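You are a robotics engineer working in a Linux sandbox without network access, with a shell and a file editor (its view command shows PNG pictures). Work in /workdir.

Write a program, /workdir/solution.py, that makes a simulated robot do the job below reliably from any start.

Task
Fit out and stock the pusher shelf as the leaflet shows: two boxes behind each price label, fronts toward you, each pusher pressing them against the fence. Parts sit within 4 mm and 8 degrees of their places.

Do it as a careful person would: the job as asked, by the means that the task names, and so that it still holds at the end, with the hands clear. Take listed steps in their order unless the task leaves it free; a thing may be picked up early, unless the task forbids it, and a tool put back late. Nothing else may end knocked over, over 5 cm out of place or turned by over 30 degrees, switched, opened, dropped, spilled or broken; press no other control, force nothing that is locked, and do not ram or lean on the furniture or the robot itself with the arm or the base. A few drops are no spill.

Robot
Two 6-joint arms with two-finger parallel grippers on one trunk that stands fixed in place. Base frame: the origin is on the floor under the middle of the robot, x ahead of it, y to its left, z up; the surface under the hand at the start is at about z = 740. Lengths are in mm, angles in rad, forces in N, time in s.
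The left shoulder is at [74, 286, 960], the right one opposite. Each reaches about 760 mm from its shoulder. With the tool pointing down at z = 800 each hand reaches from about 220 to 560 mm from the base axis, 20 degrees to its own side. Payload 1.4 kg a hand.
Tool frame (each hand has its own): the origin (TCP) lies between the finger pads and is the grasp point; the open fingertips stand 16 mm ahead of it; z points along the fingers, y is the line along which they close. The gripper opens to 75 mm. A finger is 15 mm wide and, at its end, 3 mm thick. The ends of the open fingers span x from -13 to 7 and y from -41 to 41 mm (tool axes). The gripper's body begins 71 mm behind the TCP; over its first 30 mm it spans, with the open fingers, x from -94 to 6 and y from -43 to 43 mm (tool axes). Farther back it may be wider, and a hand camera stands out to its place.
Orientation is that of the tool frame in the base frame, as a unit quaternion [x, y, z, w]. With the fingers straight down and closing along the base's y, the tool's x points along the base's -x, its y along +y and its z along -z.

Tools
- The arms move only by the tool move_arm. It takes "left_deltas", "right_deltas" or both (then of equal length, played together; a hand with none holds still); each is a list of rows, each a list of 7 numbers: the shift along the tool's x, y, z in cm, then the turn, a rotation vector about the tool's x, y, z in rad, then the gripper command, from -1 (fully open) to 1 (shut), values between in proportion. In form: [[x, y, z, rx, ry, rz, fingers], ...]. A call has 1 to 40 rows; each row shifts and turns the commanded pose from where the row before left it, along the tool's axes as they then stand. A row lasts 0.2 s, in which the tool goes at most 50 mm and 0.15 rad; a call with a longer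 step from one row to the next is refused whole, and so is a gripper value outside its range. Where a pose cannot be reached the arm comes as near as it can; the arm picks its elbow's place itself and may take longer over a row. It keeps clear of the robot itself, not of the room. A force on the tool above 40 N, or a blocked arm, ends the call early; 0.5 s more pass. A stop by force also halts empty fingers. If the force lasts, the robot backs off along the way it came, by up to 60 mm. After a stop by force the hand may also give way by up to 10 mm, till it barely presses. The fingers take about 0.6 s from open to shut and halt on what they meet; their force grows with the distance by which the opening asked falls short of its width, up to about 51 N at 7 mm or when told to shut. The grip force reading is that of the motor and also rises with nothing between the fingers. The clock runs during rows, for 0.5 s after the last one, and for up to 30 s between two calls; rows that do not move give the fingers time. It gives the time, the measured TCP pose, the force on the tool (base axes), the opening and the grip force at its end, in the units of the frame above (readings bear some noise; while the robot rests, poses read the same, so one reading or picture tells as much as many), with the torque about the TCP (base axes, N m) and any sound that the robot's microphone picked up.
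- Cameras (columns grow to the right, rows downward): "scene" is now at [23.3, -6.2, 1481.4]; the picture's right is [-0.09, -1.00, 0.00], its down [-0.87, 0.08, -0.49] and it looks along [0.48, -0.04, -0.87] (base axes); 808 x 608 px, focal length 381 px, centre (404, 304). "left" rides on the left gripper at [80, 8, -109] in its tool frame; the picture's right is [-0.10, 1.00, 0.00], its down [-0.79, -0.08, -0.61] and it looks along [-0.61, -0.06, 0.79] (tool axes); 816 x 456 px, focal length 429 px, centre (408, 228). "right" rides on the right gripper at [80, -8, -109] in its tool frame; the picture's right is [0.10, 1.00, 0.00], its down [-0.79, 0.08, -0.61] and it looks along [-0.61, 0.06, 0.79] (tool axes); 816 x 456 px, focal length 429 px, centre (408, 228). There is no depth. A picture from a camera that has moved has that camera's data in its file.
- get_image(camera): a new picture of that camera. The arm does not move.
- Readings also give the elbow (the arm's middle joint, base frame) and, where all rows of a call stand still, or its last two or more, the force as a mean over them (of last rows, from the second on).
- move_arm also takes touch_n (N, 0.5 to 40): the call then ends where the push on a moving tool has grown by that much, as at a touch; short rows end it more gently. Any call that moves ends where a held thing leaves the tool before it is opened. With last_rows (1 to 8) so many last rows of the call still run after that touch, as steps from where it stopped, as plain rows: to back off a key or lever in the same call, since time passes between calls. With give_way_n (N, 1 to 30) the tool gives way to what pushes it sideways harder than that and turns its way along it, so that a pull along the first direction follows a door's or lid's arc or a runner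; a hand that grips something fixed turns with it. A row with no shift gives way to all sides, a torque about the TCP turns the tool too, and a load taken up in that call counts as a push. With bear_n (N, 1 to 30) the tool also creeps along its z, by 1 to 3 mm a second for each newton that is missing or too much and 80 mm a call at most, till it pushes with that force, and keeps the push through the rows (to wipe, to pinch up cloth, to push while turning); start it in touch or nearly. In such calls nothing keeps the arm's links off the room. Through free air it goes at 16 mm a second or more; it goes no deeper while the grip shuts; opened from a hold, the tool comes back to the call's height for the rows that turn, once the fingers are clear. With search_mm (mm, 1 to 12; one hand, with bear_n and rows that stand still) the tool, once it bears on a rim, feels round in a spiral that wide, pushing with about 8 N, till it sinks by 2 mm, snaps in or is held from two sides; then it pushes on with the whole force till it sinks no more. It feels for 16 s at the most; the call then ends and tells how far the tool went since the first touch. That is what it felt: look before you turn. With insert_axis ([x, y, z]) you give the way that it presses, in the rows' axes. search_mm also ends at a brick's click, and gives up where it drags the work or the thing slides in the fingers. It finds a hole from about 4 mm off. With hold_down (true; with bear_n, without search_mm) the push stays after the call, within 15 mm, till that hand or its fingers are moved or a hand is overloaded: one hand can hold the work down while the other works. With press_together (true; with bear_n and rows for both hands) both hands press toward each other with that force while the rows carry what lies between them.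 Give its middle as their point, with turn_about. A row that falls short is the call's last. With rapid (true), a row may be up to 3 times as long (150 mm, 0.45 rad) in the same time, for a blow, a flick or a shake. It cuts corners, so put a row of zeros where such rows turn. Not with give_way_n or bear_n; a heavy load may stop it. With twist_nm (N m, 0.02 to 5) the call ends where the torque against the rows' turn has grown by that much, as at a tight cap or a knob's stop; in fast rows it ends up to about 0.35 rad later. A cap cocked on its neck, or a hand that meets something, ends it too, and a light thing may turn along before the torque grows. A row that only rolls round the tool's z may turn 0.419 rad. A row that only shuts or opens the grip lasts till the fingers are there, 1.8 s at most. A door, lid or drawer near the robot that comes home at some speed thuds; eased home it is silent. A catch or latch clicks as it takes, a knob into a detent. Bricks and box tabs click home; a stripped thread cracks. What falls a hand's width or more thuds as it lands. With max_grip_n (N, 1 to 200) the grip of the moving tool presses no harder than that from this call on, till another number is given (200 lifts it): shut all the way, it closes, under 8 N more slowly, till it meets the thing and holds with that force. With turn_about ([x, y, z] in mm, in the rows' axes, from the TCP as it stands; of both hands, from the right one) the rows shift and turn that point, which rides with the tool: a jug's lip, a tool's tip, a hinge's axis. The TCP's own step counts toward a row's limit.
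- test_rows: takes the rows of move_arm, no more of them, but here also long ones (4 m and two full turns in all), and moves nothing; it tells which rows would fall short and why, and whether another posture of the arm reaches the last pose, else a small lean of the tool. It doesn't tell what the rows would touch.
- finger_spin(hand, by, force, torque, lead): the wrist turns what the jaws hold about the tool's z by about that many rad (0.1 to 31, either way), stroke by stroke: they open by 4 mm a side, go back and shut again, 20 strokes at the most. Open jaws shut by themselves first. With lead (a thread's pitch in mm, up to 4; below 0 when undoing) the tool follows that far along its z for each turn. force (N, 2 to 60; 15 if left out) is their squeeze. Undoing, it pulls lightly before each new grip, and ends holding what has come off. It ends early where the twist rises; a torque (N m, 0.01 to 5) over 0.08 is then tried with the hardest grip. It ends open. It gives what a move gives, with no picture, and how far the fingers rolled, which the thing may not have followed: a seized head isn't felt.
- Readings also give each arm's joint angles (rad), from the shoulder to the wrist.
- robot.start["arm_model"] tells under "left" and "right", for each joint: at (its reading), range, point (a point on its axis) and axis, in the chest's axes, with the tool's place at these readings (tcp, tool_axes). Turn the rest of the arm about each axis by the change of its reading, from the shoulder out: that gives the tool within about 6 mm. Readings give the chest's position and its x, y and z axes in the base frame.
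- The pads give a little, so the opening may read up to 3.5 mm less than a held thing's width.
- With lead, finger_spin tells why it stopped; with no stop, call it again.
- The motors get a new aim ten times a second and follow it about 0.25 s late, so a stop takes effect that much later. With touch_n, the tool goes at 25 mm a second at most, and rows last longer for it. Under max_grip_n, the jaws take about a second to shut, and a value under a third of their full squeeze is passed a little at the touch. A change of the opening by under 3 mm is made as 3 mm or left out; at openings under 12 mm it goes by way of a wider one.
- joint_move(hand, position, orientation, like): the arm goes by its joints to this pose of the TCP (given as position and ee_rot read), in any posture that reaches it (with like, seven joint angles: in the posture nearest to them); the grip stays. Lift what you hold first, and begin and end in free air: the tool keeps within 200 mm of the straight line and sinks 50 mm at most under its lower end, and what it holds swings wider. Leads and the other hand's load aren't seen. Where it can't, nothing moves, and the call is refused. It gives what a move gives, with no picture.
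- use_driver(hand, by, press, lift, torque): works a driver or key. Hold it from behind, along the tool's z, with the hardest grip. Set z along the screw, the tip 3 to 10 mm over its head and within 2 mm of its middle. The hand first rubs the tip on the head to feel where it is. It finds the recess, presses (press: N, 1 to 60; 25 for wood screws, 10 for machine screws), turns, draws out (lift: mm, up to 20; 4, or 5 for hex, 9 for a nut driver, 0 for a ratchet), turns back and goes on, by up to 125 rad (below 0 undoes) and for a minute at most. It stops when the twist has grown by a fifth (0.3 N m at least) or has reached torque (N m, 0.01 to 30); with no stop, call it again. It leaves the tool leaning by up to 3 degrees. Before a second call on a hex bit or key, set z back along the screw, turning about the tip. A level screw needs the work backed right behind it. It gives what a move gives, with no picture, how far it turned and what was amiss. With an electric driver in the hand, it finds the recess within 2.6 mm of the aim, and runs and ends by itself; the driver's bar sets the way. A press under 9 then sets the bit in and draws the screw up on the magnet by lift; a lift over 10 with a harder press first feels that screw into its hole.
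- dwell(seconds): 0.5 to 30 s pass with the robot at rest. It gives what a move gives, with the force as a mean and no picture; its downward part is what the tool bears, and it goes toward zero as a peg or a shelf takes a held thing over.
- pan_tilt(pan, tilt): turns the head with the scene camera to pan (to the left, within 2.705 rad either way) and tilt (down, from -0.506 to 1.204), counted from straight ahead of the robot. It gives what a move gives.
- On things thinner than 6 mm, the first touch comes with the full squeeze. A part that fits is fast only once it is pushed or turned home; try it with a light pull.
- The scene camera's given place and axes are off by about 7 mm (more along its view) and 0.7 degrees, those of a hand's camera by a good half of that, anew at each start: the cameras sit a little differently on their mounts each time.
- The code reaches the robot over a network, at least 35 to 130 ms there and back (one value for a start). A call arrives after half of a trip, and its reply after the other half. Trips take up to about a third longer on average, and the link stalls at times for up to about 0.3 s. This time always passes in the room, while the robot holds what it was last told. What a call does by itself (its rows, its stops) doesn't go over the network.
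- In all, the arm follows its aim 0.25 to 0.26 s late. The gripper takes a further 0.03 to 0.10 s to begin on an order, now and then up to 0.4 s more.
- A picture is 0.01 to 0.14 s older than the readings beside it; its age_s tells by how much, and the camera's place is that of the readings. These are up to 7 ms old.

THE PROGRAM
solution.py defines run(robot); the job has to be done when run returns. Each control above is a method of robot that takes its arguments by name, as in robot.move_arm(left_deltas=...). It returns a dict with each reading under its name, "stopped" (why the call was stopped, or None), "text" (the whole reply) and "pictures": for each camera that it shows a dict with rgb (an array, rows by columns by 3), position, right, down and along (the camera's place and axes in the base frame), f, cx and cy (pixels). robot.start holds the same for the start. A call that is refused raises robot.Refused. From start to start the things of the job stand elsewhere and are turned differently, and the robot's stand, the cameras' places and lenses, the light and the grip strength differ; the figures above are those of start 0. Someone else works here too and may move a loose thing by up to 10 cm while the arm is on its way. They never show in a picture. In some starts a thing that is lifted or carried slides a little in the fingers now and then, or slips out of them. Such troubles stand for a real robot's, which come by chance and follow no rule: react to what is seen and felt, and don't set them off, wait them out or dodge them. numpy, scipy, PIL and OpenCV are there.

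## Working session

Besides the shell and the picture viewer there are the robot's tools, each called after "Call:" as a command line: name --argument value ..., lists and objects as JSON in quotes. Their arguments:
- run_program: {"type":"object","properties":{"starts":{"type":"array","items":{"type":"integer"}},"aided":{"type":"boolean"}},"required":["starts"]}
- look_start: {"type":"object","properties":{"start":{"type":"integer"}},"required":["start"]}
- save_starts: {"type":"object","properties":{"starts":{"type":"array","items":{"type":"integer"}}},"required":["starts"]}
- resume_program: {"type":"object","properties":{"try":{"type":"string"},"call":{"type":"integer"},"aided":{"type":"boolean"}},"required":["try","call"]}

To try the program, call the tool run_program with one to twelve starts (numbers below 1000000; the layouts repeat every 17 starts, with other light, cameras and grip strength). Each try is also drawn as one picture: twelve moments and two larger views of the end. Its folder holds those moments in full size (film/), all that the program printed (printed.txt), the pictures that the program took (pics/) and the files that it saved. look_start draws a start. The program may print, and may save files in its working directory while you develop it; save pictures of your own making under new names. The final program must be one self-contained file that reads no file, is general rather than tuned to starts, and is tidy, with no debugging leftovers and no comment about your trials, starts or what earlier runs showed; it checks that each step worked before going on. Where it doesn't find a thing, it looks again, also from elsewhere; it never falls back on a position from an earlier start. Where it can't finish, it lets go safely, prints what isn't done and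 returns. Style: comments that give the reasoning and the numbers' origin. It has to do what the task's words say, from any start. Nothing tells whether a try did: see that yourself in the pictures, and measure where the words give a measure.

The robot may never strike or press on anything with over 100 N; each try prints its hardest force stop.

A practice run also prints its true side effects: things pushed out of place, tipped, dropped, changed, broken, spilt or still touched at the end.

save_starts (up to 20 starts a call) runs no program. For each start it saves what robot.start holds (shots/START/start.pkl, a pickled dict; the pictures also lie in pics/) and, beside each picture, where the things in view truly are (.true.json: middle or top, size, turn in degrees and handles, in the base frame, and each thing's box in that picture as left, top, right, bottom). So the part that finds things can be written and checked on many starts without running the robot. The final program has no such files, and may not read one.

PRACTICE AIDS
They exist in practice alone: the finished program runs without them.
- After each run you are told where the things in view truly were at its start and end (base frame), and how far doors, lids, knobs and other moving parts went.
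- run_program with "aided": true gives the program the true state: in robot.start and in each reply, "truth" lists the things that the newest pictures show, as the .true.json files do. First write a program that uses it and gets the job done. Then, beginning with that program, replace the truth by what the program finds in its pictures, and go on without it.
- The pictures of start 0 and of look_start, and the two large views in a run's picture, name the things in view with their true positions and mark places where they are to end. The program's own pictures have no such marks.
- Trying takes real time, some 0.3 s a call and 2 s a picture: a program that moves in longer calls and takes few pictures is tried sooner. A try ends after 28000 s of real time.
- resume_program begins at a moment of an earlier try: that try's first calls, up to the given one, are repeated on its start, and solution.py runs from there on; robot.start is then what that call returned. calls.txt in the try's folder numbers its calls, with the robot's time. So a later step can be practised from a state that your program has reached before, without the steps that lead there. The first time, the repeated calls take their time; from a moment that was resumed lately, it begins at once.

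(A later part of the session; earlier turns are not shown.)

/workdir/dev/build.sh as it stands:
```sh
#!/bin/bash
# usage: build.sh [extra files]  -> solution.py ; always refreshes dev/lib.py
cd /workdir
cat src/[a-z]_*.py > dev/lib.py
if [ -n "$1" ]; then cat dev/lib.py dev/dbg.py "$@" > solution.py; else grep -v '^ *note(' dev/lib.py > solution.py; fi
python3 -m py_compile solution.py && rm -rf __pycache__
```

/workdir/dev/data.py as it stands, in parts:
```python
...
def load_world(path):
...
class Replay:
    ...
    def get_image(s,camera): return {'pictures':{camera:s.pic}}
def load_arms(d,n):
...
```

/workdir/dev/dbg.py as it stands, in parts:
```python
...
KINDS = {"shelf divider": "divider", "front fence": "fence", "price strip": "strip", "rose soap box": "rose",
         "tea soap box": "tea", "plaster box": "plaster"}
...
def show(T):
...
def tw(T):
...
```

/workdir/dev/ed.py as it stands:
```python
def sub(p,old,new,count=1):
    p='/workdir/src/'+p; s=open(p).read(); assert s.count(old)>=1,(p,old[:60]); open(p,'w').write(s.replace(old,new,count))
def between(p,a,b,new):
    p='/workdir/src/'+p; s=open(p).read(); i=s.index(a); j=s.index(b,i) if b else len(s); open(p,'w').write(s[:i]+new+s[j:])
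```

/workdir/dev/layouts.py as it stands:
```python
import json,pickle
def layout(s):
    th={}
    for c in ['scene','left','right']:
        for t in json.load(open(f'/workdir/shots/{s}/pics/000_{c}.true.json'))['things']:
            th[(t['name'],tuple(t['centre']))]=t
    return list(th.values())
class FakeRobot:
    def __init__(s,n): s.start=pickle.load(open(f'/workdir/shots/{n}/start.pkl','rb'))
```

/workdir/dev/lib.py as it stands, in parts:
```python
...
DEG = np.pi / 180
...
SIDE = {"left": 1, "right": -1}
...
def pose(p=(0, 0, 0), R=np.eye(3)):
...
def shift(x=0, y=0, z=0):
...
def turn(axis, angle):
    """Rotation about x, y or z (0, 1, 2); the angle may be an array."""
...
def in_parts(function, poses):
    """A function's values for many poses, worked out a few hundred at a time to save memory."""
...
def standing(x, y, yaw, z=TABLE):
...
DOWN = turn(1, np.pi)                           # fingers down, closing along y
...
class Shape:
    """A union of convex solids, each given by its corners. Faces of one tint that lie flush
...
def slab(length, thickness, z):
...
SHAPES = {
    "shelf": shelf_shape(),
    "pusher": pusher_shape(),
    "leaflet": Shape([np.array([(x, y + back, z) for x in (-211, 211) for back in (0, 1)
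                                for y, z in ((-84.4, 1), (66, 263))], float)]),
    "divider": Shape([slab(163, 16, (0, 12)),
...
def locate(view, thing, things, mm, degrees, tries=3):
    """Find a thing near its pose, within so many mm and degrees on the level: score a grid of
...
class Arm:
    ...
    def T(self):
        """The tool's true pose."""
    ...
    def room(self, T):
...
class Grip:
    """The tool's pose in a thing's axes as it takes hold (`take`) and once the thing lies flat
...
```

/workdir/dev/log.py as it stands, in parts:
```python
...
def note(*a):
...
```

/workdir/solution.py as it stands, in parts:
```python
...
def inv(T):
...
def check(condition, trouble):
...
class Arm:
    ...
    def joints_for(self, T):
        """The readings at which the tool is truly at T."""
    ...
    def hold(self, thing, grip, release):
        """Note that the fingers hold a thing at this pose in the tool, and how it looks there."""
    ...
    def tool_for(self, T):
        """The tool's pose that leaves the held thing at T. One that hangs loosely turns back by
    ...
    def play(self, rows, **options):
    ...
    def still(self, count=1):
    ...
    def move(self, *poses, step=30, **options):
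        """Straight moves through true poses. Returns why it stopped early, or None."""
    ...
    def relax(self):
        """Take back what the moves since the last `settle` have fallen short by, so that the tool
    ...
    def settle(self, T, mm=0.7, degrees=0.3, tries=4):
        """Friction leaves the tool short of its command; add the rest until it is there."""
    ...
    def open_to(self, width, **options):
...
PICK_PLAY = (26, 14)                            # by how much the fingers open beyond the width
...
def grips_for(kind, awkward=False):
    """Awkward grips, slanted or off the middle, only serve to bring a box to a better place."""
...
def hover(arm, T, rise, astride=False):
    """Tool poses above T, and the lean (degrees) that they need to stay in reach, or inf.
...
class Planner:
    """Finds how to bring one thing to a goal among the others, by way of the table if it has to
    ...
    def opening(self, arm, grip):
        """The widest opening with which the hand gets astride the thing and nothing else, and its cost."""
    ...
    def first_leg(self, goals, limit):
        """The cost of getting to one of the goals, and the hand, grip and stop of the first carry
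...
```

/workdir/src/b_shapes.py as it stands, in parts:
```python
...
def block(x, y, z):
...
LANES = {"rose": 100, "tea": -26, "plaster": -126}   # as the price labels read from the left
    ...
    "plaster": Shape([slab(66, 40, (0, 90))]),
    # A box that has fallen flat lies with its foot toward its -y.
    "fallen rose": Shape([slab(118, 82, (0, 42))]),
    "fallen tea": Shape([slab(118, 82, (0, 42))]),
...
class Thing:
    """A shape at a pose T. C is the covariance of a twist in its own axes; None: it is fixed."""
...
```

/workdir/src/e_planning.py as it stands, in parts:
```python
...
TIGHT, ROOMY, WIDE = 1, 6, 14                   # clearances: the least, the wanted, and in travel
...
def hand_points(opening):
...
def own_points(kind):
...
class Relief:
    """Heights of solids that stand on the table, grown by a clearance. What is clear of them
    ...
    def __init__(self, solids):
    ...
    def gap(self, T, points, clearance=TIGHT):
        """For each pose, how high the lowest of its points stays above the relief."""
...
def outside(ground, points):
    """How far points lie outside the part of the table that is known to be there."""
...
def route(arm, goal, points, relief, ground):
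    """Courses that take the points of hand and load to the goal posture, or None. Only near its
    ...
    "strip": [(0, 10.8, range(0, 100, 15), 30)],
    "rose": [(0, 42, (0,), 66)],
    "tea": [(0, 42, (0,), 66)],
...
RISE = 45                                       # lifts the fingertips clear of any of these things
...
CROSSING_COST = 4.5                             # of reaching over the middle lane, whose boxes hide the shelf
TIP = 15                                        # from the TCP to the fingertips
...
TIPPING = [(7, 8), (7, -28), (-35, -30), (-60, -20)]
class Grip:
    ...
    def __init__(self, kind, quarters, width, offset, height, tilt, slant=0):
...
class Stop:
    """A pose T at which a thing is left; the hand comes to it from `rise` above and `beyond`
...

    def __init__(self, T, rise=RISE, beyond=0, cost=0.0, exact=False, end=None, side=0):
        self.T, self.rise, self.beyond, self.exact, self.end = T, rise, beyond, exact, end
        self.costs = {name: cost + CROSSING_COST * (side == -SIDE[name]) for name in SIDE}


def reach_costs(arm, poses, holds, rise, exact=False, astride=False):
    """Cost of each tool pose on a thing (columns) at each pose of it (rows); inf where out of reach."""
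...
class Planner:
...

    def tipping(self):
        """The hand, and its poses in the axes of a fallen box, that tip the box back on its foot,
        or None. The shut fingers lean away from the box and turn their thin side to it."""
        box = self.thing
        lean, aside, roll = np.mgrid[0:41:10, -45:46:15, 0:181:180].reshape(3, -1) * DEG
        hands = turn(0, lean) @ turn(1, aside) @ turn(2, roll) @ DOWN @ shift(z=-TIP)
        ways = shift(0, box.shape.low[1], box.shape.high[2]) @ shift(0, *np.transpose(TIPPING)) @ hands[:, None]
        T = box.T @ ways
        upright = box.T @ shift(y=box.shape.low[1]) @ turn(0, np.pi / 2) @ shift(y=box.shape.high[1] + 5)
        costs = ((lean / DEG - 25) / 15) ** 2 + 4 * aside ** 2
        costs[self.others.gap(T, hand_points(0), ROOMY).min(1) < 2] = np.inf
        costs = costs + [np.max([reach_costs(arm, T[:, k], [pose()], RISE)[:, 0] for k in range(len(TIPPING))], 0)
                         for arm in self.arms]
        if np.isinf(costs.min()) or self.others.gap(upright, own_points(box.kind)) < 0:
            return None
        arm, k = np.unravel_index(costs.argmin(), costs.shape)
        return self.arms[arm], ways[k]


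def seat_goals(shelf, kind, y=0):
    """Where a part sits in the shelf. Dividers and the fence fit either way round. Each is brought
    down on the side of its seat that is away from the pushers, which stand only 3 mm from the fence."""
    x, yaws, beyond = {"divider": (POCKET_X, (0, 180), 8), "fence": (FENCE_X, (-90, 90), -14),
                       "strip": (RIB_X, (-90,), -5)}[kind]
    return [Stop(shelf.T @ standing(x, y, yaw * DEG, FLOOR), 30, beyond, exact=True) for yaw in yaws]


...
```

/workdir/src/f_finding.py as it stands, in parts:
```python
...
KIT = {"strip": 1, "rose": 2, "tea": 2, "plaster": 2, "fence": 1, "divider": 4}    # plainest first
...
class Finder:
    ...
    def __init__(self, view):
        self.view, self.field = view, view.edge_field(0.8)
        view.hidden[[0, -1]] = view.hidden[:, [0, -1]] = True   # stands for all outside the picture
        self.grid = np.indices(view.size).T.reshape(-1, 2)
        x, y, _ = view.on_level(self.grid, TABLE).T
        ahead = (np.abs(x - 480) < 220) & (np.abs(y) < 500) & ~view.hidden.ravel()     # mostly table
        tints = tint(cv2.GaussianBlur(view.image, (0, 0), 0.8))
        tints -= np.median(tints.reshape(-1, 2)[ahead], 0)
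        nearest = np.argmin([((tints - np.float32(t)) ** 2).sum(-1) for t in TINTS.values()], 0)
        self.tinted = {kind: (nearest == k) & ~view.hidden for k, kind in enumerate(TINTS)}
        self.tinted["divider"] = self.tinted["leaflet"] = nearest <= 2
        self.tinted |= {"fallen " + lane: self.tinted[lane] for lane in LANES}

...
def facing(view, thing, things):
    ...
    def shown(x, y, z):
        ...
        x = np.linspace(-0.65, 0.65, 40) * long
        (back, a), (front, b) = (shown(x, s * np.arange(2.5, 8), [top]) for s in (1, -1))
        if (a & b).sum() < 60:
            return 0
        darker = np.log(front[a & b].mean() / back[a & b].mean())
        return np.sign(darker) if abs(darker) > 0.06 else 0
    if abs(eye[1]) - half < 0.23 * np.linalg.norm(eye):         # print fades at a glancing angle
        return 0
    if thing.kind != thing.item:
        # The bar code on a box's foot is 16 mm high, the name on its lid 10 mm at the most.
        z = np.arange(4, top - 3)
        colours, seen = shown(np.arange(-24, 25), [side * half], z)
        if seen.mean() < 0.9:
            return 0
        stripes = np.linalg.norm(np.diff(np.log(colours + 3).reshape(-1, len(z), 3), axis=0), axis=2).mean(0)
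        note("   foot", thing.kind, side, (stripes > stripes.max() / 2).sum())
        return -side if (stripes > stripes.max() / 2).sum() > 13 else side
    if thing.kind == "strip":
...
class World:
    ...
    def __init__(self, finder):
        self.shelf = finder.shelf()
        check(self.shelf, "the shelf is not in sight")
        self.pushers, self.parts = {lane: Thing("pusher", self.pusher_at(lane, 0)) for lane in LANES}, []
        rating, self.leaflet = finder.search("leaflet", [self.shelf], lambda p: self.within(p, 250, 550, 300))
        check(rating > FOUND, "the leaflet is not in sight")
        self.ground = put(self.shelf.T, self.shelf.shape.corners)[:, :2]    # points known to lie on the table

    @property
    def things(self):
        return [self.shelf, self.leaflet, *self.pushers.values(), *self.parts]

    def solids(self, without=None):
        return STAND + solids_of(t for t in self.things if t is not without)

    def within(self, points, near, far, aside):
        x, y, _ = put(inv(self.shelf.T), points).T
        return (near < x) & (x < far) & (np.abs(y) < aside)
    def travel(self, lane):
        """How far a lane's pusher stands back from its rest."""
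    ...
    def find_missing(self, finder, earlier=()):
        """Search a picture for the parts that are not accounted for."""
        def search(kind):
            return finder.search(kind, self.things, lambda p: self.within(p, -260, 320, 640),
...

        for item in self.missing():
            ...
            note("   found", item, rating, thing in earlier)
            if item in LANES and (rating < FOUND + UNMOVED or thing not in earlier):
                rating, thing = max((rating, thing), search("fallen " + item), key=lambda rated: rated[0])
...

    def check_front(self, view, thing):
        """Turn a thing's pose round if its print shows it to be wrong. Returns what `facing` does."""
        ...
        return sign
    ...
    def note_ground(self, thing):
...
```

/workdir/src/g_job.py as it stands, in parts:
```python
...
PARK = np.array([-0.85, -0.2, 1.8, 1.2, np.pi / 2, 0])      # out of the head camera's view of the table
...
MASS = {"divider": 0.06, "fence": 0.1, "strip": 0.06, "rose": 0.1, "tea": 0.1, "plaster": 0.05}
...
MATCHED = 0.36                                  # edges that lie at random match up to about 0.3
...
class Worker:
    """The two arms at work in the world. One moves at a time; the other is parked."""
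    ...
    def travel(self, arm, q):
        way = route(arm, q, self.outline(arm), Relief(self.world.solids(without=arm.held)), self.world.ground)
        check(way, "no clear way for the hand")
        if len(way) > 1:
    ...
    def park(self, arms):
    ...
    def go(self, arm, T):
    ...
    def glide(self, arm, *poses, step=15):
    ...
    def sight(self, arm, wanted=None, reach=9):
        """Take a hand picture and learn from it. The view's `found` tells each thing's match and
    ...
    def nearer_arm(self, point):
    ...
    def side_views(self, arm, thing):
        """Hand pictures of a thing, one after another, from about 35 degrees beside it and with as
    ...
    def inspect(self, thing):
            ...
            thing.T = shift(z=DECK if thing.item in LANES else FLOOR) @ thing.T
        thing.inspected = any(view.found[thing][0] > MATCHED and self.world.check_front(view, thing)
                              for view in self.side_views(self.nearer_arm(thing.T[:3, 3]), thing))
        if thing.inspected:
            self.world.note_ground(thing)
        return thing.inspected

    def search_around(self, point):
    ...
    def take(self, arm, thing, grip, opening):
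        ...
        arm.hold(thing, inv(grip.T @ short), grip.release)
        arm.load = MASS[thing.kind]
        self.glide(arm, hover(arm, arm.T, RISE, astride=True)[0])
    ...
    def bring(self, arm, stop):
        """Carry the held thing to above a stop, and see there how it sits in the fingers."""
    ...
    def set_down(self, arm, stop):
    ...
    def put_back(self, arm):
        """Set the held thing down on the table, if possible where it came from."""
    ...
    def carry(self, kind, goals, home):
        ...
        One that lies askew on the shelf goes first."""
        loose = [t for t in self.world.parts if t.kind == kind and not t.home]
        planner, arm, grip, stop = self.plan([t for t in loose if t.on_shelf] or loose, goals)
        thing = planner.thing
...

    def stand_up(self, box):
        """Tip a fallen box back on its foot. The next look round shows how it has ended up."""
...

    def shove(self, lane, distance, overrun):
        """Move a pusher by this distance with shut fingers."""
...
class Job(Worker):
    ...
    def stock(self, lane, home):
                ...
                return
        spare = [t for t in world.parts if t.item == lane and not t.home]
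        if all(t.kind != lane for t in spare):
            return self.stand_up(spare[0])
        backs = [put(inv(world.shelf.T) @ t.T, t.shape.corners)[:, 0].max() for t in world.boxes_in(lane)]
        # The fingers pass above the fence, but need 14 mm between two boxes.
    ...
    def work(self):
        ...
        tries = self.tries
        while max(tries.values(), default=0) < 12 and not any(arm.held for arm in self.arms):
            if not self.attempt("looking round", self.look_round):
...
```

```bash
cd /workdir && cat > /tmp/m.py <<'EOF'
exec(open('/workdir/dev/data.py').read())
w,d=load_world('runs/036_start3/s0048.pkl'); r,arms=load_arms(d,3)
SHAPES["fallen strip"]=Shape([slab(328,30,(0,10.8))])
up=shift(0,-15,5.4)@turn(0,-np.pi/2)
L,R=arms
for x in (300,360,420):
  for roll in (35,45,55):
    line=''
    for yaw in range(90,271,15):
        M=standing(x,0,yaw*DEG,890)@turn(0,roll*DEG)
        best=[]
        for s in (-1,1):
            g=max(L.room(M@Grip("fallen strip",h,30,s*45*(1-h),18.5,t).T) for h in (0,2) for t in (-10,0,10,20))
            k=max(R.room(M@up@Grip("strip",h,10.8,-s*45*(1-h),30,t).T) for h in (0,2) for t in (-10,0,10,20))
            best.append((min(g,k),g,k))
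        line+=' %d:%.2f/%.2f'%(yaw,*max(best)[1:])
    print(x,roll,line)
EOF
OMP_NUM_THREADS=1 python3 /tmp/m.py
```

```text
300 35  90:0.03/0.60 105:0.31/0.54 120:0.54/0.63 135:0.81/0.39 150:0.82/0.53 165:0.83/0.70 180:0.82/0.71 195:0.66/0.76 210:0.73/0.62 225:0.69/0.56 240:0.63/0.19 255:0.79/-0.27 270:0.80/-0.58
300 45  90:-0.20/0.73 105:0.13/0.69 120:0.50/0.52 135:0.73/0.55 150:0.77/0.69 165:0.73/0.84 180:0.86/0.80 195:0.81/0.80 210:0.56/0.78 225:0.51/0.67 240:0.46/0.36 255:0.65/-0.03 270:0.73/-0.35
300 55  90:-0.40/0.84 105:-0.09/0.84 120:0.35/0.70 135:0.55/0.74 150:0.64/0.65 165:0.68/0.78 180:0.70/0.78 195:0.67/0.75 210:0.40/0.77 225:0.35/0.67 240:0.62/0.38 255:0.52/0.18 270:0.60/-0.13
360 35  90:-0.21/0.68 105:0.10/0.63 120:0.44/0.47 135:0.76/0.54 150:0.86/0.80 165:0.88/0.82 180:0.90/0.80 195:0.90/0.75 210:0.75/0.62 225:0.73/0.50 240:0.75/-0.10 255:0.89/-0.57 270:0.90/-1.20
360 45  90:-0.49/0.82 105:-0.15/0.79 120:0.29/0.64 135:0.70/0.71 150:0.78/0.94 165:0.91/0.87 180:0.95/0.88 195:0.92/0.85 210:0.81/0.79 225:0.58/0.58 240:0.56/0.12 255:0.73/-0.31 270:0.76/-0.86
360 55  90:-0.92/0.93 105:-0.36/0.96 120:0.09/0.77 135:0.54/0.70 150:0.61/0.88 165:0.75/0.88 180:0.79/0.86 195:0.76/0.88 210:0.65/0.92 225:0.41/0.63 240:0.39/0.29 255:0.57/-0.08 270:0.63/-0.39
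420 35  90:-0.75/0.81 105:-0.18/0.78 120:0.21/0.63 135:0.59/0.81 150:0.91/0.93 165:0.93/0.94 180:0.98/0.90 195:1.08/0.73 210:0.98/0.59 225:0.79/0.22 240:0.79/-0.48 255:1.04/-1.23 270:1.01/-1.76
420 45  90:-1.13/0.96 105:-0.52/0.94 120:-0.02/0.66 135:0.51/0.86 150:0.76/1.04 165:0.88/0.97 180:1.05/0.97 195:1.03/0.90 210:0.95/0.77 225:0.77/0.35 240:0.71/-0.24 255:0.85/-0.88 270:0.88/-1.41
420 55  90:-1.48/0.99 105:-0.94/0.95 120:-0.26/0.67 135:0.40/0.88 150:0.59/0.96 165:0.73/1.13 180:0.90/0.96 195:0.87/1.03 210:0.80/0.78 225:0.66/0.44 240:0.54/0.00 255:0.69/-0.41 270:0.74/-1.01
```

```bash
cd /workdir && cat > /tmp/e.py <<'EOF'
exec(open('dev/ed.py').read())
sub('b_shapes.py','''    # A box that has fallen flat lies with its foot toward its -y.
''','''    # What has fallen flat lies with its foot toward its -y.
    "fallen strip": Shape([slab(328, 30, (0, 10.8))]),
''')
# ---- planning
sub('e_planning.py','''    "rose": [(0, 42, (0,), 66)],''','''    "fallen strip": [(0, 30, (30, 45, 60), 18.5)],
    "rose": [(0, 42, (0,), 66)],''')
between('e_planning.py','    def tipping(self):','def seat_goals(','''    def stroke(self, T, path, yaws):
        """The hand, and its poses in the axes of a fallen thing at T, that take the tip of the shut
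        fingers along a path, or None. They turn their thin side toward the yaw, and lean that way."""
        yaw, lean, aside, roll = block(yaws, range(0, 41, 10), range(-45, 46, 15), (0, 180)).T
        hands = turn(2, yaw * DEG) @ turn(0, lean * DEG) @ turn(1, aside * DEG) @ turn(2, roll * DEG)
        ways = pose(path) @ (hands @ DOWN @ shift(z=-TIP))[:, None]
        costs = np.array([np.max([reach_costs(arm, poses, [pose()], RISE)[:, 0] for poses in (T @ ways).swapaxes(0, 1)], 0)
                          for arm in self.arms]) + ((lean - 25) / 15) ** 2 + (aside / 30) ** 2
        for k in np.argsort(costs, None)[:np.isfinite(costs).sum()]:
            if self.others.gap(T @ ways[k % len(ways)], hand_points(0), ROOMY).min() > 2:
                return self.arms[k // len(ways)], ways[k % len(ways)]
        return None

    def tipping(self, T):
        """The stroke that tips a box, which lies at T, back on its foot, or None."""
        shape = self.thing.shape
        upright = T @ shift(y=shape.low[1]) @ turn(0, np.pi / 2) @ shift(y=shape.high[1] + 5)
        if self.others.gap(upright, own_points(self.thing.kind)) < 0:
            return None
        return self.stroke(T, [(0, shape.low[1] + inward, shape.high[2] + up) for inward, up in TIPPING], [0])

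    def dragging(self):
        """The stroke that drags a fallen thing by its middle to the nearest place where there is
        room to stand it up, or None. A fingertip holds better on it than it does on the table."""
        thing, top = self.thing, self.thing.shape.high[2]
        outline = own_points(thing.kind) * [0.98, 0.85, 1] + [0, 0, 1]      # it may be touching something
        shifts = block(range(-210, 211, 15), range(-210, 211, 15), [0])
        shifts = shifts[np.linalg.norm(shifts, axis=1).argsort()]
        ends = thing.T @ pose(shifts)
        free = in_parts(lambda part: self.others.gap(part, own_points(thing.kind), WIDE), ends) > -1
        for step in shifts[free & (outside(self.ground, ends[:, :3, 3]) < 0)][::2]:
            path = np.linspace(0, 1, 8)[:, None] * step
            if self.others.gap(thing.T @ pose(path), outline).min() < 0 or np.linalg.norm(step) < 20:
                continue
            if thing.item == "strip" or self.tipping(thing.T @ pose(step)):
                if found := self.stroke(thing.T, path + [0, 0, top], (0, 90, 180, 270)):
                    arm, way = found
                    # The soft arm presses with about 6 N when sent 16 mm too deep, and trails by as much.
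                    ahead = pose(step / np.linalg.norm(step) * 16)
                    return arm, np.array([shift(z=8) @ way[0], shift(z=-16) @ way[0], shift(z=-16) @ ahead @ way[-1]])
        return None


def meetings():
    """Where a hand may hold a fallen strip out to the other: above the pushers, midway between the
    arms, and with its top edge raised half way toward the other hand. Both can reach all of these."""
    return [Stop(standing(340, 0, (90 + side * yaw) * DEG, 890) @ turn(0, np.pi / 4), 0, side=side, crossing=np.inf)
            for side in SIDE.values() for yaw in (30, 60, 90, 120)]


''')
sub('e_planning.py','''    def __init__(self, T, rise=RISE, beyond=0, cost=0.0, exact=False, end=None, side=0):
        self.T, self.rise, self.beyond, self.exact, self.end = T, rise, beyond, exact, end
        self.costs = {name: cost + CROSSING_COST * (side == -SIDE[name]) for name in SIDE}''','''    def __init__(self, T, rise=RISE, beyond=0, cost=0.0, exact=False, end=None, side=0, crossing=CROSSING_COST):
        self.T, self.rise, self.beyond, self.exact, self.end = T, rise, beyond, exact, end
        self.costs = {name: cost + (crossing if side == -SIDE[name] else 0) for name in SIDE}''')
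# ---- finding
sub('f_finding.py','''        self.tinted |= {"fallen " + lane: self.tinted[lane] for lane in LANES}''','''        self.tinted |= {"fallen " + item: self.tinted[item] for item in KIT}''')
sub('f_finding.py','''            if item in LANES and (rating''','''            if "fallen " + item in SHAPES and (rating''')
sub('f_finding.py','''    if thing.kind != thing.item:
''','''    if thing.kind == "fallen strip":
        # The groove for the rib is a dark line along its foot.
        colours, seen = shown(np.linspace(-0.9, 0.9, 60) * long, [side * half], np.array([0.15, 0.5, 0.85]) * top)
        if seen.mean() < 0.3:
            return 0
        low, middle, high = np.median(np.log(colours[:, 1] + 3).reshape(-1, 3)[seen.reshape(-1, 3).any(1)], 0)
        note("   groove", side, min(low, high) - middle)
        return -side if min(low, high) - middle > 0.08 else side
    if thing.kind != thing.item:
''')
sub('f_finding.py','''    def check_front(self, view, thing):''','''    def check_stance(self, view, thing):
        """From above, the strip looks much the same standing and lying. Keep what fits a hand's picture better."""
        rival = Thing("fallen strip" if thing.kind == "strip" else "strip", thing.T)
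        match, count = locate(view, rival, [t for t in self.things if t is not thing] + [rival], 25, 5)
        note("   stance", thing.kind, *view.found[thing], match, count)
        if match > view.found[thing][0] + 0.05:
            thing.kind, thing.shape, thing.T, view.found[thing] = rival.kind, rival.shape, rival.T, (match, count)

    def check_front(self, view, thing):''')
# ---- job
sub('g_job.py','''        thing.inspected = any(view.found[thing][0] > MATCHED and self.world.check_front(view, thing)
                              for view in self.side_views(self.nearer_arm(thing.T[:3, 3]), thing))
        if thing.inspected:
            self.world.note_ground(thing)
        return thing.inspected
''','''        for view in self.side_views(self.nearer_arm(thing.T[:3, 3]), thing):
            if thing.item == "strip":
                self.world.check_stance(view, thing)
            if view.found[thing][0] > MATCHED and self.world.check_front(view, thing):
                self.world.note_ground(thing)
                thing.inspected = True
                break
        return thing.inspected
''')
sub('g_job.py','''        way = route(arm, q, self.outline(arm), Relief(self.world.solids(without=arm.held)), self.world.ground)
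''','''        solids = self.world.solids(without=arm.held)
        solids += [s for other in self.arms if other is not arm and np.abs(other.q - PARK).max() > 0.15 for s in other.solids()] * self.meeting
        way = route(arm, q, self.outline(arm), Relief(solids), self.world.ground)
''')
sub('g_job.py','''        arm.load = MASS[thing.kind]''','''        arm.load = MASS[thing.item]''')
EOF
python3 /tmp/e.py; grep -n "PARK" src/*.py
```

```text
src/g_job.py:5:PARK = np.array([-0.85, -0.2, 1.8, 1.2, np.pi / 2, 0])      # out of the head camera's view of the table
src/g_job.py:66:        solids += [s for other in self.arms if other is not arm and np.abs(other.q - PARK).max() > 0.15 for s in other.solids()] * self.meeting
src/g_job.py:78:            if np.abs(arm.q - PARK).max() > 0.15:
src/g_job.py:79:                self.travel(arm, PARK)
src/g_job.py:544:            arm.swing(course(arm, arm.q, PARK))
src/g_job.py:569:            elif np.abs(arm.q - PARK).max() > 0.15:
```

```bash
cd /workdir && cat > /tmp/e.py <<'EOF'
exec(open('dev/ed.py').read())
between('g_job.py','        solids = self.world.solids(without=arm.held)\n','        check(way, "no clear','''        way = route(arm, q, self.outline(arm), Relief(self.world.solids(without=arm.held)), self.world.ground)
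''')
sub('b_shapes.py','''    @property
    def on_shelf(self):''','''    def become(self, kind, T):
        self.kind, self.shape, self.T = kind, SHAPES[kind], T

    @property
    def on_shelf(self):''')
sub('f_finding.py','''            thing.kind, thing.shape, thing.T, view.found[thing] = rival.kind, rival.shape, rival.T, (match, count)
''','''            thing.become(rival.kind, rival.T)
            view.found[thing] = match, count
''')
sub('g_job.py','''        spare = [t for t in world.parts if t.item == lane and not t.home]
        if all(t.kind != lane for t in spare):
            return self.stand_up(spare[0])
''','')
sub('g_job.py','''        loose = [t for t in self.world.parts if t.kind == kind and not t.home]
''','''        spare = [t for t in self.world.parts if t.item == kind and not t.home]
        loose = [t for t in spare if t.kind == kind]
        if not loose:
            return self.stand_up(spare[0])
''')
between('g_job.py','    def stand_up(self, box):','    def shove(','''    def hand_over(self, giver, stop):
        """Hold the fallen strip out to the other hand, which takes it by its thickness and sets it down upright."""
        self.bring(giver, stop)
        strip, taker = giver.held, self.arms[giver.side > 0]
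        upright = strip.T @ shift(0, strip.shape.low[1], strip.shape.high[2] / 2) @ turn(0, -np.pi / 2)
        # The two hands' fingers are clear of each other from 80 mm apart.
        grips = [g for g in grips_for("strip") if abs(g.T[0, 3] - inv(giver.grip)[0, 3]) > 80]
        costs = reach_costs(taker, upright[None], [g.T for g in grips], 0)[0] + [g.cost for g in grips]
        check(costs.min() < np.inf, "the other hand can't reach the strip")
        grip = grips[costs.argmin()]
        T = upright @ grip.T
        note("hand over", giver.name, show(inv(giver.grip)), show(grip.T), show(stop.T))
        taker.open_to(grip.width + PICK_PLAY[0])
        self.travel(taker, taker.joints_for(T @ shift(z=-60)))
        self.glide(taker, T)
        taker.settle(T)
        taker.open_to(0, max_grip_n=200)
        taker.play(taker.still(2))
        taken = abs(taker.opening - grip.width) < 3.5
        note("   taken", taken, taker.opening, tw(inv(T) @ taker.T))
        if taken:
            giver.held, giver.load, taker.load = None, 0.0, giver.load
            strip.become("strip", taker.T @ inv(grip.T))
        leaver = giver if taken else taker
        leaver.open_to(50)
        leaver.move(leaver.T @ shift(z=-60))
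        check(taken, "the other hand missed the strip")
        taker.hold(strip, inv(grip.T), grip.release)
        self.put_back(taker)

    def stand_up(self, thing):
        """Bring a fallen thing back on its foot, or first to where there is room for that.
        The next look round shows how it has ended up."""
        planner = Planner(self.arms, thing, self.world.solids(without=thing), self.world.ground)
        goals, self.source, thing.inspected = meetings(), thing.T, False
        if thing.item == "strip" and (leg := planner.first_leg(goals, np.inf)):
            _, arm, grip, stop = leg
            note("leg", arm.name, thing.kind, show(thing.T), show(grip.T), "goal" if stop in goals else "relay", show(stop.T))
            self.take(arm, thing, grip, planner.opening(arm, grip)[0])
            return self.hand_over(arm, stop) if stop in goals else self.set_down(arm, stop)
        plan = thing.item in LANES and planner.tipping(thing.T) or planner.dragging()
        check(plan, f"no room to stand the {thing.item} up")
        arm, way = plan
        note("stroke", arm.name, show(thing.T), show(way[0]), way[-1][:3, 3] - way[0][:3, 3])
        arm.open_to(0)
        self.go(arm, hover(arm, thing.T @ way[0], RISE)[0])
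        check(self.sight(arm, thing).found[thing][0] > MATCHED, f"the {thing.item} is not where it was")
        self.glide(arm, thing.T @ way[0])
        arm.settle(thing.T @ way[0])
        self.glide(arm, *thing.T @ way[1:], step=4)
        arm.relax()
        self.glide(arm, hover(arm, arm.T, RISE)[0])

''')
EOF
python3 /tmp/e.py
cat > dev/drop.py <<'EOF'

# ---- lets the strip go at a random moment of its carry, again and again
import random
DROPS, WHAT = 5, ("strip",)
def truth_of(job, item):
    job.park(job.arms); job.robot.get_image(camera="scene")
    return [(t["centre"], t["yaw"], t["tilt"]) for t in SPY.truth or [] if KINDS.get(t["name"]) == item]

class Done(Exception): pass
_seat = Worker.seat_part
def seat_part(self, arm, stop):
    global DROPS
    if arm.held.kind in WHAT:
        if DROPS == 0:
            print("fine"); raise Done
        DROPS -= 1
        T = shift(random.uniform(-16, -4), random.uniform(-6, 6), random.uniform(22, 50)) @ stop.T
        self.glide(arm, arm.tool_for(T))
        print("drop at", SPY.calls)
        arm.open_to(30); arm.open_to(0); arm.play(arm.still(3))
    return _seat(self, arm, stop)
Worker.seat_part = seat_part
_stand = Worker.stand_up
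def stand_up(self, thing):
    print("  up", SPY.calls, show(thing.T)[[0, 1, 2, 5]].round(), truth_of(self, thing.item))
    return _stand(self, thing)
Worker.stand_up = stand_up
_stages = Job.stages_left
Job.stages_left = lambda self: [s for s in _stages(self) if "divider 1" not in s]
_run2 = run
def run(robot):
    with contextlib.suppress(Done): _run2(robot)
EOF
sed -i 's/tries.values(), default=0) < 12/tries.values(), default=0) < 12/' src/g_job.py
dev/build.sh dev/log.py dev/drop.py; sed -i 's/tries.values(), default=0) < 12/tries.values(), default=0) < 24/' solution.py
```

```text
(no output)
```

Call:
run_program --starts '[0,2,7,13]' --aided true

```text
start 0: the program ran to its end; ended at 1214 s after 720 calls; force stops 0; side effects: pt strip is still touched; picture: runs/038_start0/film.png
truly, at the start (base frame, mm): shelf divider middle [461.0, -290.0, 773.0], turned -95.0 degrees; shelf divider middle [360.0, -353.0, 773.0], turned -80.0 degrees; shelf divider middle [430.0, -412.0, 773.0], turned -87.0 degrees; shelf divider middle [427.0, -508.0, 773.0], turned -80.0 degrees; front fence middle [381.0, -72.0, 763.0], turned -89.0 degrees; rose soap box middle [302.0, 168.0, 781.0], turned -88.0 degrees; rose soap box middle [491.0, 240.0, 781.0], turned -101.0 degrees; tea soap box middle [377.0, 250.0, 781.0], turned -82.0 degrees; tea soap box middle [641.0, 254.0, 781.0], turned 92.0 degrees; plaster box middle [431.0, 363.0, 785.0], turned -84.0 degrees; plaster box middle [555.0, 397.0, 785.0], turned -116.0 degrees; price strip middle [314.0, -143.0, 755.0], turned -95.0 degrees; left pusher middle [456.0, 50.0, 788.0], slid to -0.0 (shut 0.0, open 135.0); right pusher middle [456.0, -176.0, 788.0], slid to -0.0 (shut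 0.0, open 135.0); middle pusher middle [456.0, -76.0, 788.0], slid to -0.0 (shut 0.0, open 135.0)
truly, at the end (base frame, mm): shelf divider middle [461.0, -290.0, 773.0], turned -95.0 degrees; shelf divider middle [360.0, -353.0, 773.0], turned -80.0 degrees; shelf divider middle [430.0, -412.0, 773.0], turned -87.0 degrees; shelf divider middle [427.0, -508.0, 773.0], turned -80.0 degrees; front fence middle [437.0, -51.0, 773.0], turned -90.0 degrees; rose soap box middle [302.0, 168.0, 781.0], turned -88.0 degrees; rose soap box middle [491.0, 240.0, 781.0], turned -101.0 degrees; tea soap box middle [377.0, 250.0, 781.0], turned -82.0 degrees; tea soap box middle [641.0, 254.0, 781.0], turned 92.0 degrees; plaster box middle [555.0, 397.0, 785.0], turned -116.0 degrees; price strip middle [411.0, -51.0, 804.0], turned -90.0 degrees; left pusher middle [456.0, 50.0, 788.0], slid to -0.0 (shut 0.0, open 135.0); middle pusher middle [456.0, -76.0, 788.0], slid to -0.0 (shut 0.0, open 135.0); right pusher middle [456.0, -176.0, 788.0], slid to -0.0 (shut 0.0, open 135.0); leaflet middle [805.0, -129.0, 873.0], turned -71.0 degrees
truly, parts that move: left pusher slides from 0 (shut) to 135 (open) mm: -0 at the start, -0 to -0 on the way, -0 at the end; right pusher slides from 0 (shut) to 135 (open) mm: -0 at the start, -0 to -0 on the way, -0 at the end; middle pusher slides from 0 (shut) to 135 (open) mm: -0 at the start, -0 to -0 on the way, -0 at the end
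drop at 174
price strip: the strip has slipped out of the fingers
  up 185 [383. -53. 740.  89.] [([375.0, -55.0, 745.0], -91.0, 90)]
price strip: the fingers met something
  up 211 [385.  15. 740.  89.] [([377.0, 12.0, 745.0], -91.0, 90)]
drop at 289
price strip: the strip has slipped out of the fingers
  up 301 [382. -48. 740.  90.] [([373.0, -50.0, 745.0], -90.0, 90)]
drop at 413
price strip: the strip has slipped out of the fingers
  up 426 [372. -48. 740.  92.] [([364.0, -50.0, 745.0], -88.0, 90)]
drop at 538
price strip: the strip did not go down
drop at 596
price strip: the strip has slipped out of the fingers
  up 608 [388. -44. 740.  89.] [([379.0, -46.0, 745.0], -91.0, 90)]
fine
real 800 cpu 352 calls 720

start 2: the program crashed; ended at 1052 s after 655 calls; force stops 0; side effects: none; picture: runs/038_start2/film.png
truly, at the start (base frame, mm): shelf divider middle [433.0, -164.0, 773.0], turned -87.0 degrees; shelf divider middle [300.0, -256.0, 773.0], turned -102.0 degrees; shelf divider middle [502.0, -287.0, 773.0], turned -92.0 degrees; shelf divider middle [508.0, -402.0, 773.0], turned -114.0 degrees; front fence middle [296.0, 124.0, 763.0], turned -87.0 degrees; rose soap box middle [269.0, 379.0, 781.0], turned -89.0 degrees; rose soap box middle [441.0, 330.0, 781.0], turned -83.0 degrees; tea soap box middle [359.0, 316.0, 781.0], turned -88.0 degrees; tea soap box middle [553.0, 352.0, 781.0], turned -92.0 degrees; plaster box middle [362.0, 482.0, 785.0], turned -91.0 degrees; plaster box middle [485.0, 474.0, 785.0], turned -94.0 degrees; price strip middle [235.0, -26.0, 755.0], turned -89.0 degrees; left pusher middle [406.0, 150.0, 788.0], slid to -0.0 (shut 0.0, open 135.0); right pusher middle [406.0, -76.0, 788.0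], slid to -0.0 (shut 0.0, open 135.0); middle pusher middle [406.0, 24.0, 788.0], slid to -0.0 (shut 0.0, open 135.0)
truly, at the end (base frame, mm): shelf divider middle [433.0, -164.0, 773.0], turned -87.0 degrees; shelf divider middle [300.0, -256.0, 773.0], turned -102.0 degrees; shelf divider middle [502.0, -287.0, 773.0], turned -92.0 degrees; shelf divider middle [508.0, -402.0, 773.0], turned -114.0 degrees; front fence middle [387.0, 50.0, 773.0], turned -90.0 degrees; rose soap box middle [269.0, 379.0, 781.0], turned -89.0 degrees; rose soap box middle [441.0, 330.0, 781.0], turned -83.0 degrees; tea soap box middle [359.0, 316.0, 781.0], turned -88.0 degrees; tea soap box middle [553.0, 352.0, 781.0], turned -92.0 degrees; plaster box middle [362.0, 482.0, 785.0], turned -91.0 degrees; plaster box middle [485.0, 474.0, 785.0], turned -94.0 degrees; price strip middle [332.0, 54.0, 745.0], turned -91.0 degrees; left pusher middle [406.0, 150.0, 788.0], slid to -0.0 (shut 0.0, open 135.0)
truly, parts that move: left pusher slides from 0 (shut) to 135 (open) mm: -0 at the start, -0 to -0 on the way, -0 at the end; right pusher slides from 0 (shut) to 135 (open) mm: -0 at the start, -0 to -0 on the way, -0 at the end; middle pusher slides from 0 (shut) to 135 (open) mm: -0 at the start, -0 to -0 on the way, -0 at the end
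drop at 154
price strip: the strip did not find its way in
drop at 247
price strip: the strip has slipped out of the fingers
  up 260 [330.  52. 740.  91.] [([331.0, 46.0, 745.0], -89.0, 90)]
drop at 372
price strip: the strip has slipped out of the fingers
  up 386 [325.  52. 740.  89.] [([326.0, 46.0, 745.0], -91.0, 90)]
drop at 507
price strip: the strip has slipped out of the fingers
  up 520 [312.  58. 740.  89.] [([313.0, 52.0, 745.0], -91.0, 90)]
drop at 638
price strip: the strip has slipped out of the fingers
  up 652 [332.  60. 740.  89.] [([332.0, 54.0, 745.0], -91.0, 90)]
real 649 cpu 260 calls 655
Traceback (most recent call last):
  File "solution.py", line 2456, in run
    with contextlib.suppress(Done): _run2(robot)
                                    ~~~~~^^^^^^^
  File "solution.py", line 2400, in run
    _run(SPY)
    ~~~~^^^^^
  File "solution.py", line 2265, in run
    job.work()
    ~~~~~~~~^^
  File "solution.py", line 2257, in work
    self.attempt(name, stages[0][name])
    ~~~~~~~~~~~~^^^^^^^^^^^^^^^^^^^^^^^
  File "solution.py", line 2239, in attempt
    self.recover(k == 4) if k else action()
                                   ~~~~~~^^
  File "solution.py", line 2012, in carry
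    return self.stand_up(spare[0])
           ~~~~~~~~~~~~~^^^^^^^^^^
  File "solution.py", line 2450, in stand_up
    return _stand(self, thing)
  File "solution.py", line 2082, in stand_up
    plan = thing.item in LANES and planner.tipping(thing.T) or planner.dragging()
                                                               ~~~~~~~~~~~~~~~~^^
  File "solution.py", line 1259, in dragging
    if found := self.stroke(thing.T, path + [0, 0, top], (0, 90, 180, 270)):
                ~~~~~~~~~~~^^^^^^^^^^^^^^^^^^^^^^^^^^^^^^^^^^^^^^^^^^^^^^^^
  File "solution.py", line 1227, in stroke
    yaw, lean, aside, roll = block(yaws, range(0, 41, 10), range(-45, 46, 15), (0, 180)).T
                             ~~~~~^^^^^^^^^^^^^^^^^^^^^^^^^^^^^^^^^^^^^^^^^^^^^^^^^^^^^^
TypeError: block() takes 3 positional arguments but 4 were given

start 7: the program ran to its end; ended at 495 s after 220 calls; force stops 0; side effects: none; picture: runs/038_start7/film.png
truly, at the start (base frame, mm): shelf divider middle [576.0, -231.0, 773.0], turned -79.0 degrees; shelf divider middle [571.0, -309.0, 773.0], turned -94.0 degrees; shelf divider middle [472.0, -359.0, 773.0], turned -92.0 degrees; shelf divider middle [530.0, -443.0, 773.0], turned -66.0 degrees; front fence middle [426.0, -33.0, 763.0], turned -92.0 degrees; rose soap box middle [359.0, 276.0, 781.0], turned -76.0 degrees; rose soap box middle [536.0, 297.0, 781.0], turned -83.0 degrees; tea soap box middle [445.0, 286.0, 781.0], turned -80.0 degrees; tea soap box middle [709.0, 312.0, 781.0], turned -117.0 degrees; plaster box middle [399.0, 421.0, 785.0], turned -89.0 degrees; plaster box middle [579.0, 429.0, 785.0], turned -95.0 degrees; price strip middle [337.0, -26.0, 755.0], turned 87.0 degrees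; right pusher middle [506.0, -126.0, 788.0], slid to -0.0 (shut 0.0, open 135.0); middle pusher middle [506.0, -26.0, 788.0], slid to -0.0 (shut 0.0, open 135.0); left pusher middle [506.0, 100.0, 788.0], slid to -0.0 (shut 0.0, open 135.0)
truly, at the end (base frame, mm): shelf divider middle [576.0, -231.0, 773.0], turned -79.0 degrees; shelf divider middle [571.0, -309.0, 773.0], turned -94.0 degrees; shelf divider middle [472.0, -359.0, 773.0], turned -92.0 degrees; shelf divider middle [530.0, -443.0, 773.0], turned -66.0 degrees; front fence middle [487.0, 0.0, 773.0], turned -90.0 degrees; rose soap box middle [359.0, 276.0, 781.0], turned -76.0 degrees; rose soap box middle [536.0, 297.0, 781.0], turned -83.0 degrees; tea soap box middle [445.0, 286.0, 781.0], turned -80.0 degrees; tea soap box middle [709.0, 312.0, 781.0], turned -117.0 degrees; plaster box middle [399.0, 421.0, 785.0], turned -89.0 degrees; plaster box middle [579.0, 429.0, 785.0], turned -95.0 degrees; price strip middle [448.0, -2.0, 755.0], turned -91.0 degrees
truly, parts that move: right pusher slides from 0 (shut) to 135 (open) mm: -0 at the start, -0 to -0 on the way, -0 at the end; middle pusher slides from 0 (shut) to 135 (open) mm: -0 at the start, -0 to -0 on the way, -0 at the end; left pusher slides from 0 (shut) to 135 (open) mm: -0 at the start, -0 to -0 on the way, -0 at the end
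drop at 183
price strip: the strip has slipped out of the fingers
price strip: none is within reach
price strip: none is within reach
price strip: none is within reach
price strip: none is within reach
price strip: none is within reach
price strip: none is within reach
price strip: none is within reach
price strip: none is within reach
price strip: none is within reach
price strip: none is within reach
price strip: none is within reach
price strip: none is within reach
price strip: none is within reach
price strip: none is within reach
price strip: none is within reach
price strip: none is within reach
price strip: none is within reach
price strip: none is within reach
price strip: none is within reach
price strip: none is within reach
price strip: none is within reach
price strip: none is within reach
Not done: price strip, lock the rose pusher, lock the tea pusher, lock the plaster pusher, front tea box, front plaster box, front rose box, back tea box, back plaster box, back rose box, release the rose pusher, release the tea pusher, release the plaster pusher
real 459 cpu 264 calls 220

start 13: the program crashed; ended at 265 s after 162 calls; force stops 0; side effects: none; picture: runs/038_start13/film.png
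truly, at the start (base frame, mm): shelf divider middle [423.0, -276.0, 773.0], turned -84.0 degrees; shelf divider middle [413.0, -325.0, 773.0], turned -92.0 degrees; shelf divider middle [421.0, -410.0, 773.0], turned -105.0 degrees; shelf divider middle [252.0, -491.0, 773.0], turned -92.0 degrees; front fence middle [265.0, -46.0, 763.0], turned -88.0 degrees; rose soap box middle [252.0, 217.0, 781.0], turned -92.0 degrees; rose soap box middle [384.0, 210.0, 781.0], turned -91.0 degrees; tea soap box middle [323.0, 230.0, 781.0], turned -92.0 degrees; tea soap box middle [498.0, 257.0, 781.0], turned 2.0 degrees; plaster box middle [210.0, 339.0, 785.0], turned -85.0 degrees; plaster box middle [282.0, 387.0, 785.0], turned -115.0 degrees; price strip middle [222.0, -129.0, 755.0], turned -88.0 degrees; right pusher middle [356.0, -176.0, 788.0], slid to -0.0 (shut 0.0, open 135.0); left pusher middle [356.0, 50.0, 788.0], slid to -0.0 (shut 0.0, open 135.0); middle pusher middle [356.0, -76.0, 788.0], slid to -0.0 (shut 0.0, open 135.0); leaflet middle [688.0, -49.0, 873.0], turned -93.0 degrees
truly, at the end (base frame, mm): shelf divider middle [423.0, -276.0, 773.0], turned -84.0 degrees; shelf divider middle [413.0, -325.0, 773.0], turned -92.0 degrees; shelf divider middle [421.0, -410.0, 773.0], turned -105.0 degrees; shelf divider middle [252.0, -491.0, 773.0], turned -92.0 degrees; front fence middle [337.0, -51.0, 773.0], turned -90.0 degrees; rose soap box middle [252.0, 217.0, 781.0], turned -92.0 degrees; rose soap box middle [384.0, 210.0, 781.0], turned -91.0 degrees; tea soap box middle [323.0, 230.0, 781.0], turned -92.0 degrees; tea soap box middle [498.0, 257.0, 781.0], turned 2.0 degrees; plaster box middle [210.0, 339.0, 785.0], turned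 -85.0 degrees; plaster box middle [282.0, 387.0, 785.0], turned -115.0 degrees; price strip middle [287.0, -46.0, 745.0], turned -91.0 degrees; right pusher middle [356.0, -176.0, 788.0], slid to -0.0 (shut 0.0, open 135.0)
truly, parts that move: right pusher slides from 0 (shut) to 135 (open) mm: -0 at the start, -0 to -0 on the way, -0 at the end; left pusher slides from 0 (shut) to 135 (open) mm: -0 at the start, -0 to -0 on the way, -0 at the end; middle pusher slides from 0 (shut) to 135 (open) mm: -0 at the start, -0 to -0 on the way, -0 at the end
drop at 148
price strip: the strip has slipped out of the fingers
  up 159 [280. -53. 740.  88.] [([287.0, -46.0, 745.0], -91.0, 90)]
real 181 cpu 67 calls 162
Traceback (most recent call last):
  File "solution.py", line 2456, in run
    with contextlib.suppress(Done): _run2(robot)
                                    ~~~~~^^^^^^^
  File "solution.py", line 2400, in run
    _run(SPY)
    ~~~~^^^^^
  File "solution.py", line 2265, in run
    job.work()
    ~~~~~~~~^^
  File "solution.py", line 2257, in work
    self.attempt(name, stages[0][name])
    ~~~~~~~~~~~~^^^^^^^^^^^^^^^^^^^^^^^
  File "solution.py", line 2239, in attempt
    self.recover(k == 4) if k else action()
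                                   ~~~~~~^^
  File "solution.py", line 2012, in carry
    return self.stand_up(spare[0])
           ~~~~~~~~~~~~~^^^^^^^^^^
  File "solution.py", line 2450, in stand_up
    return _stand(self, thing)
  File "solution.py", line 2082, in stand_up
    plan = thing.item in LANES and planner.tipping(thing.T) or planner.dragging()
                                                               ~~~~~~~~~~~~~~~~^^
  File "solution.py", line 1259, in dragging
    if found := self.stroke(thing.T, path + [0, 0, top], (0, 90, 180, 270)):
                ~~~~~~~~~~~^^^^^^^^^^^^^^^^^^^^^^^^^^^^^^^^^^^^^^^^^^^^^^^^
  File "solution.py", line 1227, in stroke
    yaw, lean, aside, roll = block(yaws, range(0, 41, 10), range(-45, 46, 15), (0, 180)).T
                             ~~~~~^^^^^^^^^^^^^^^^^^^^^^^^^^^^^^^^^^^^^^^^^^^^^^^^^^^^^^
TypeError: block() takes 3 positional arguments but 4 were given
```

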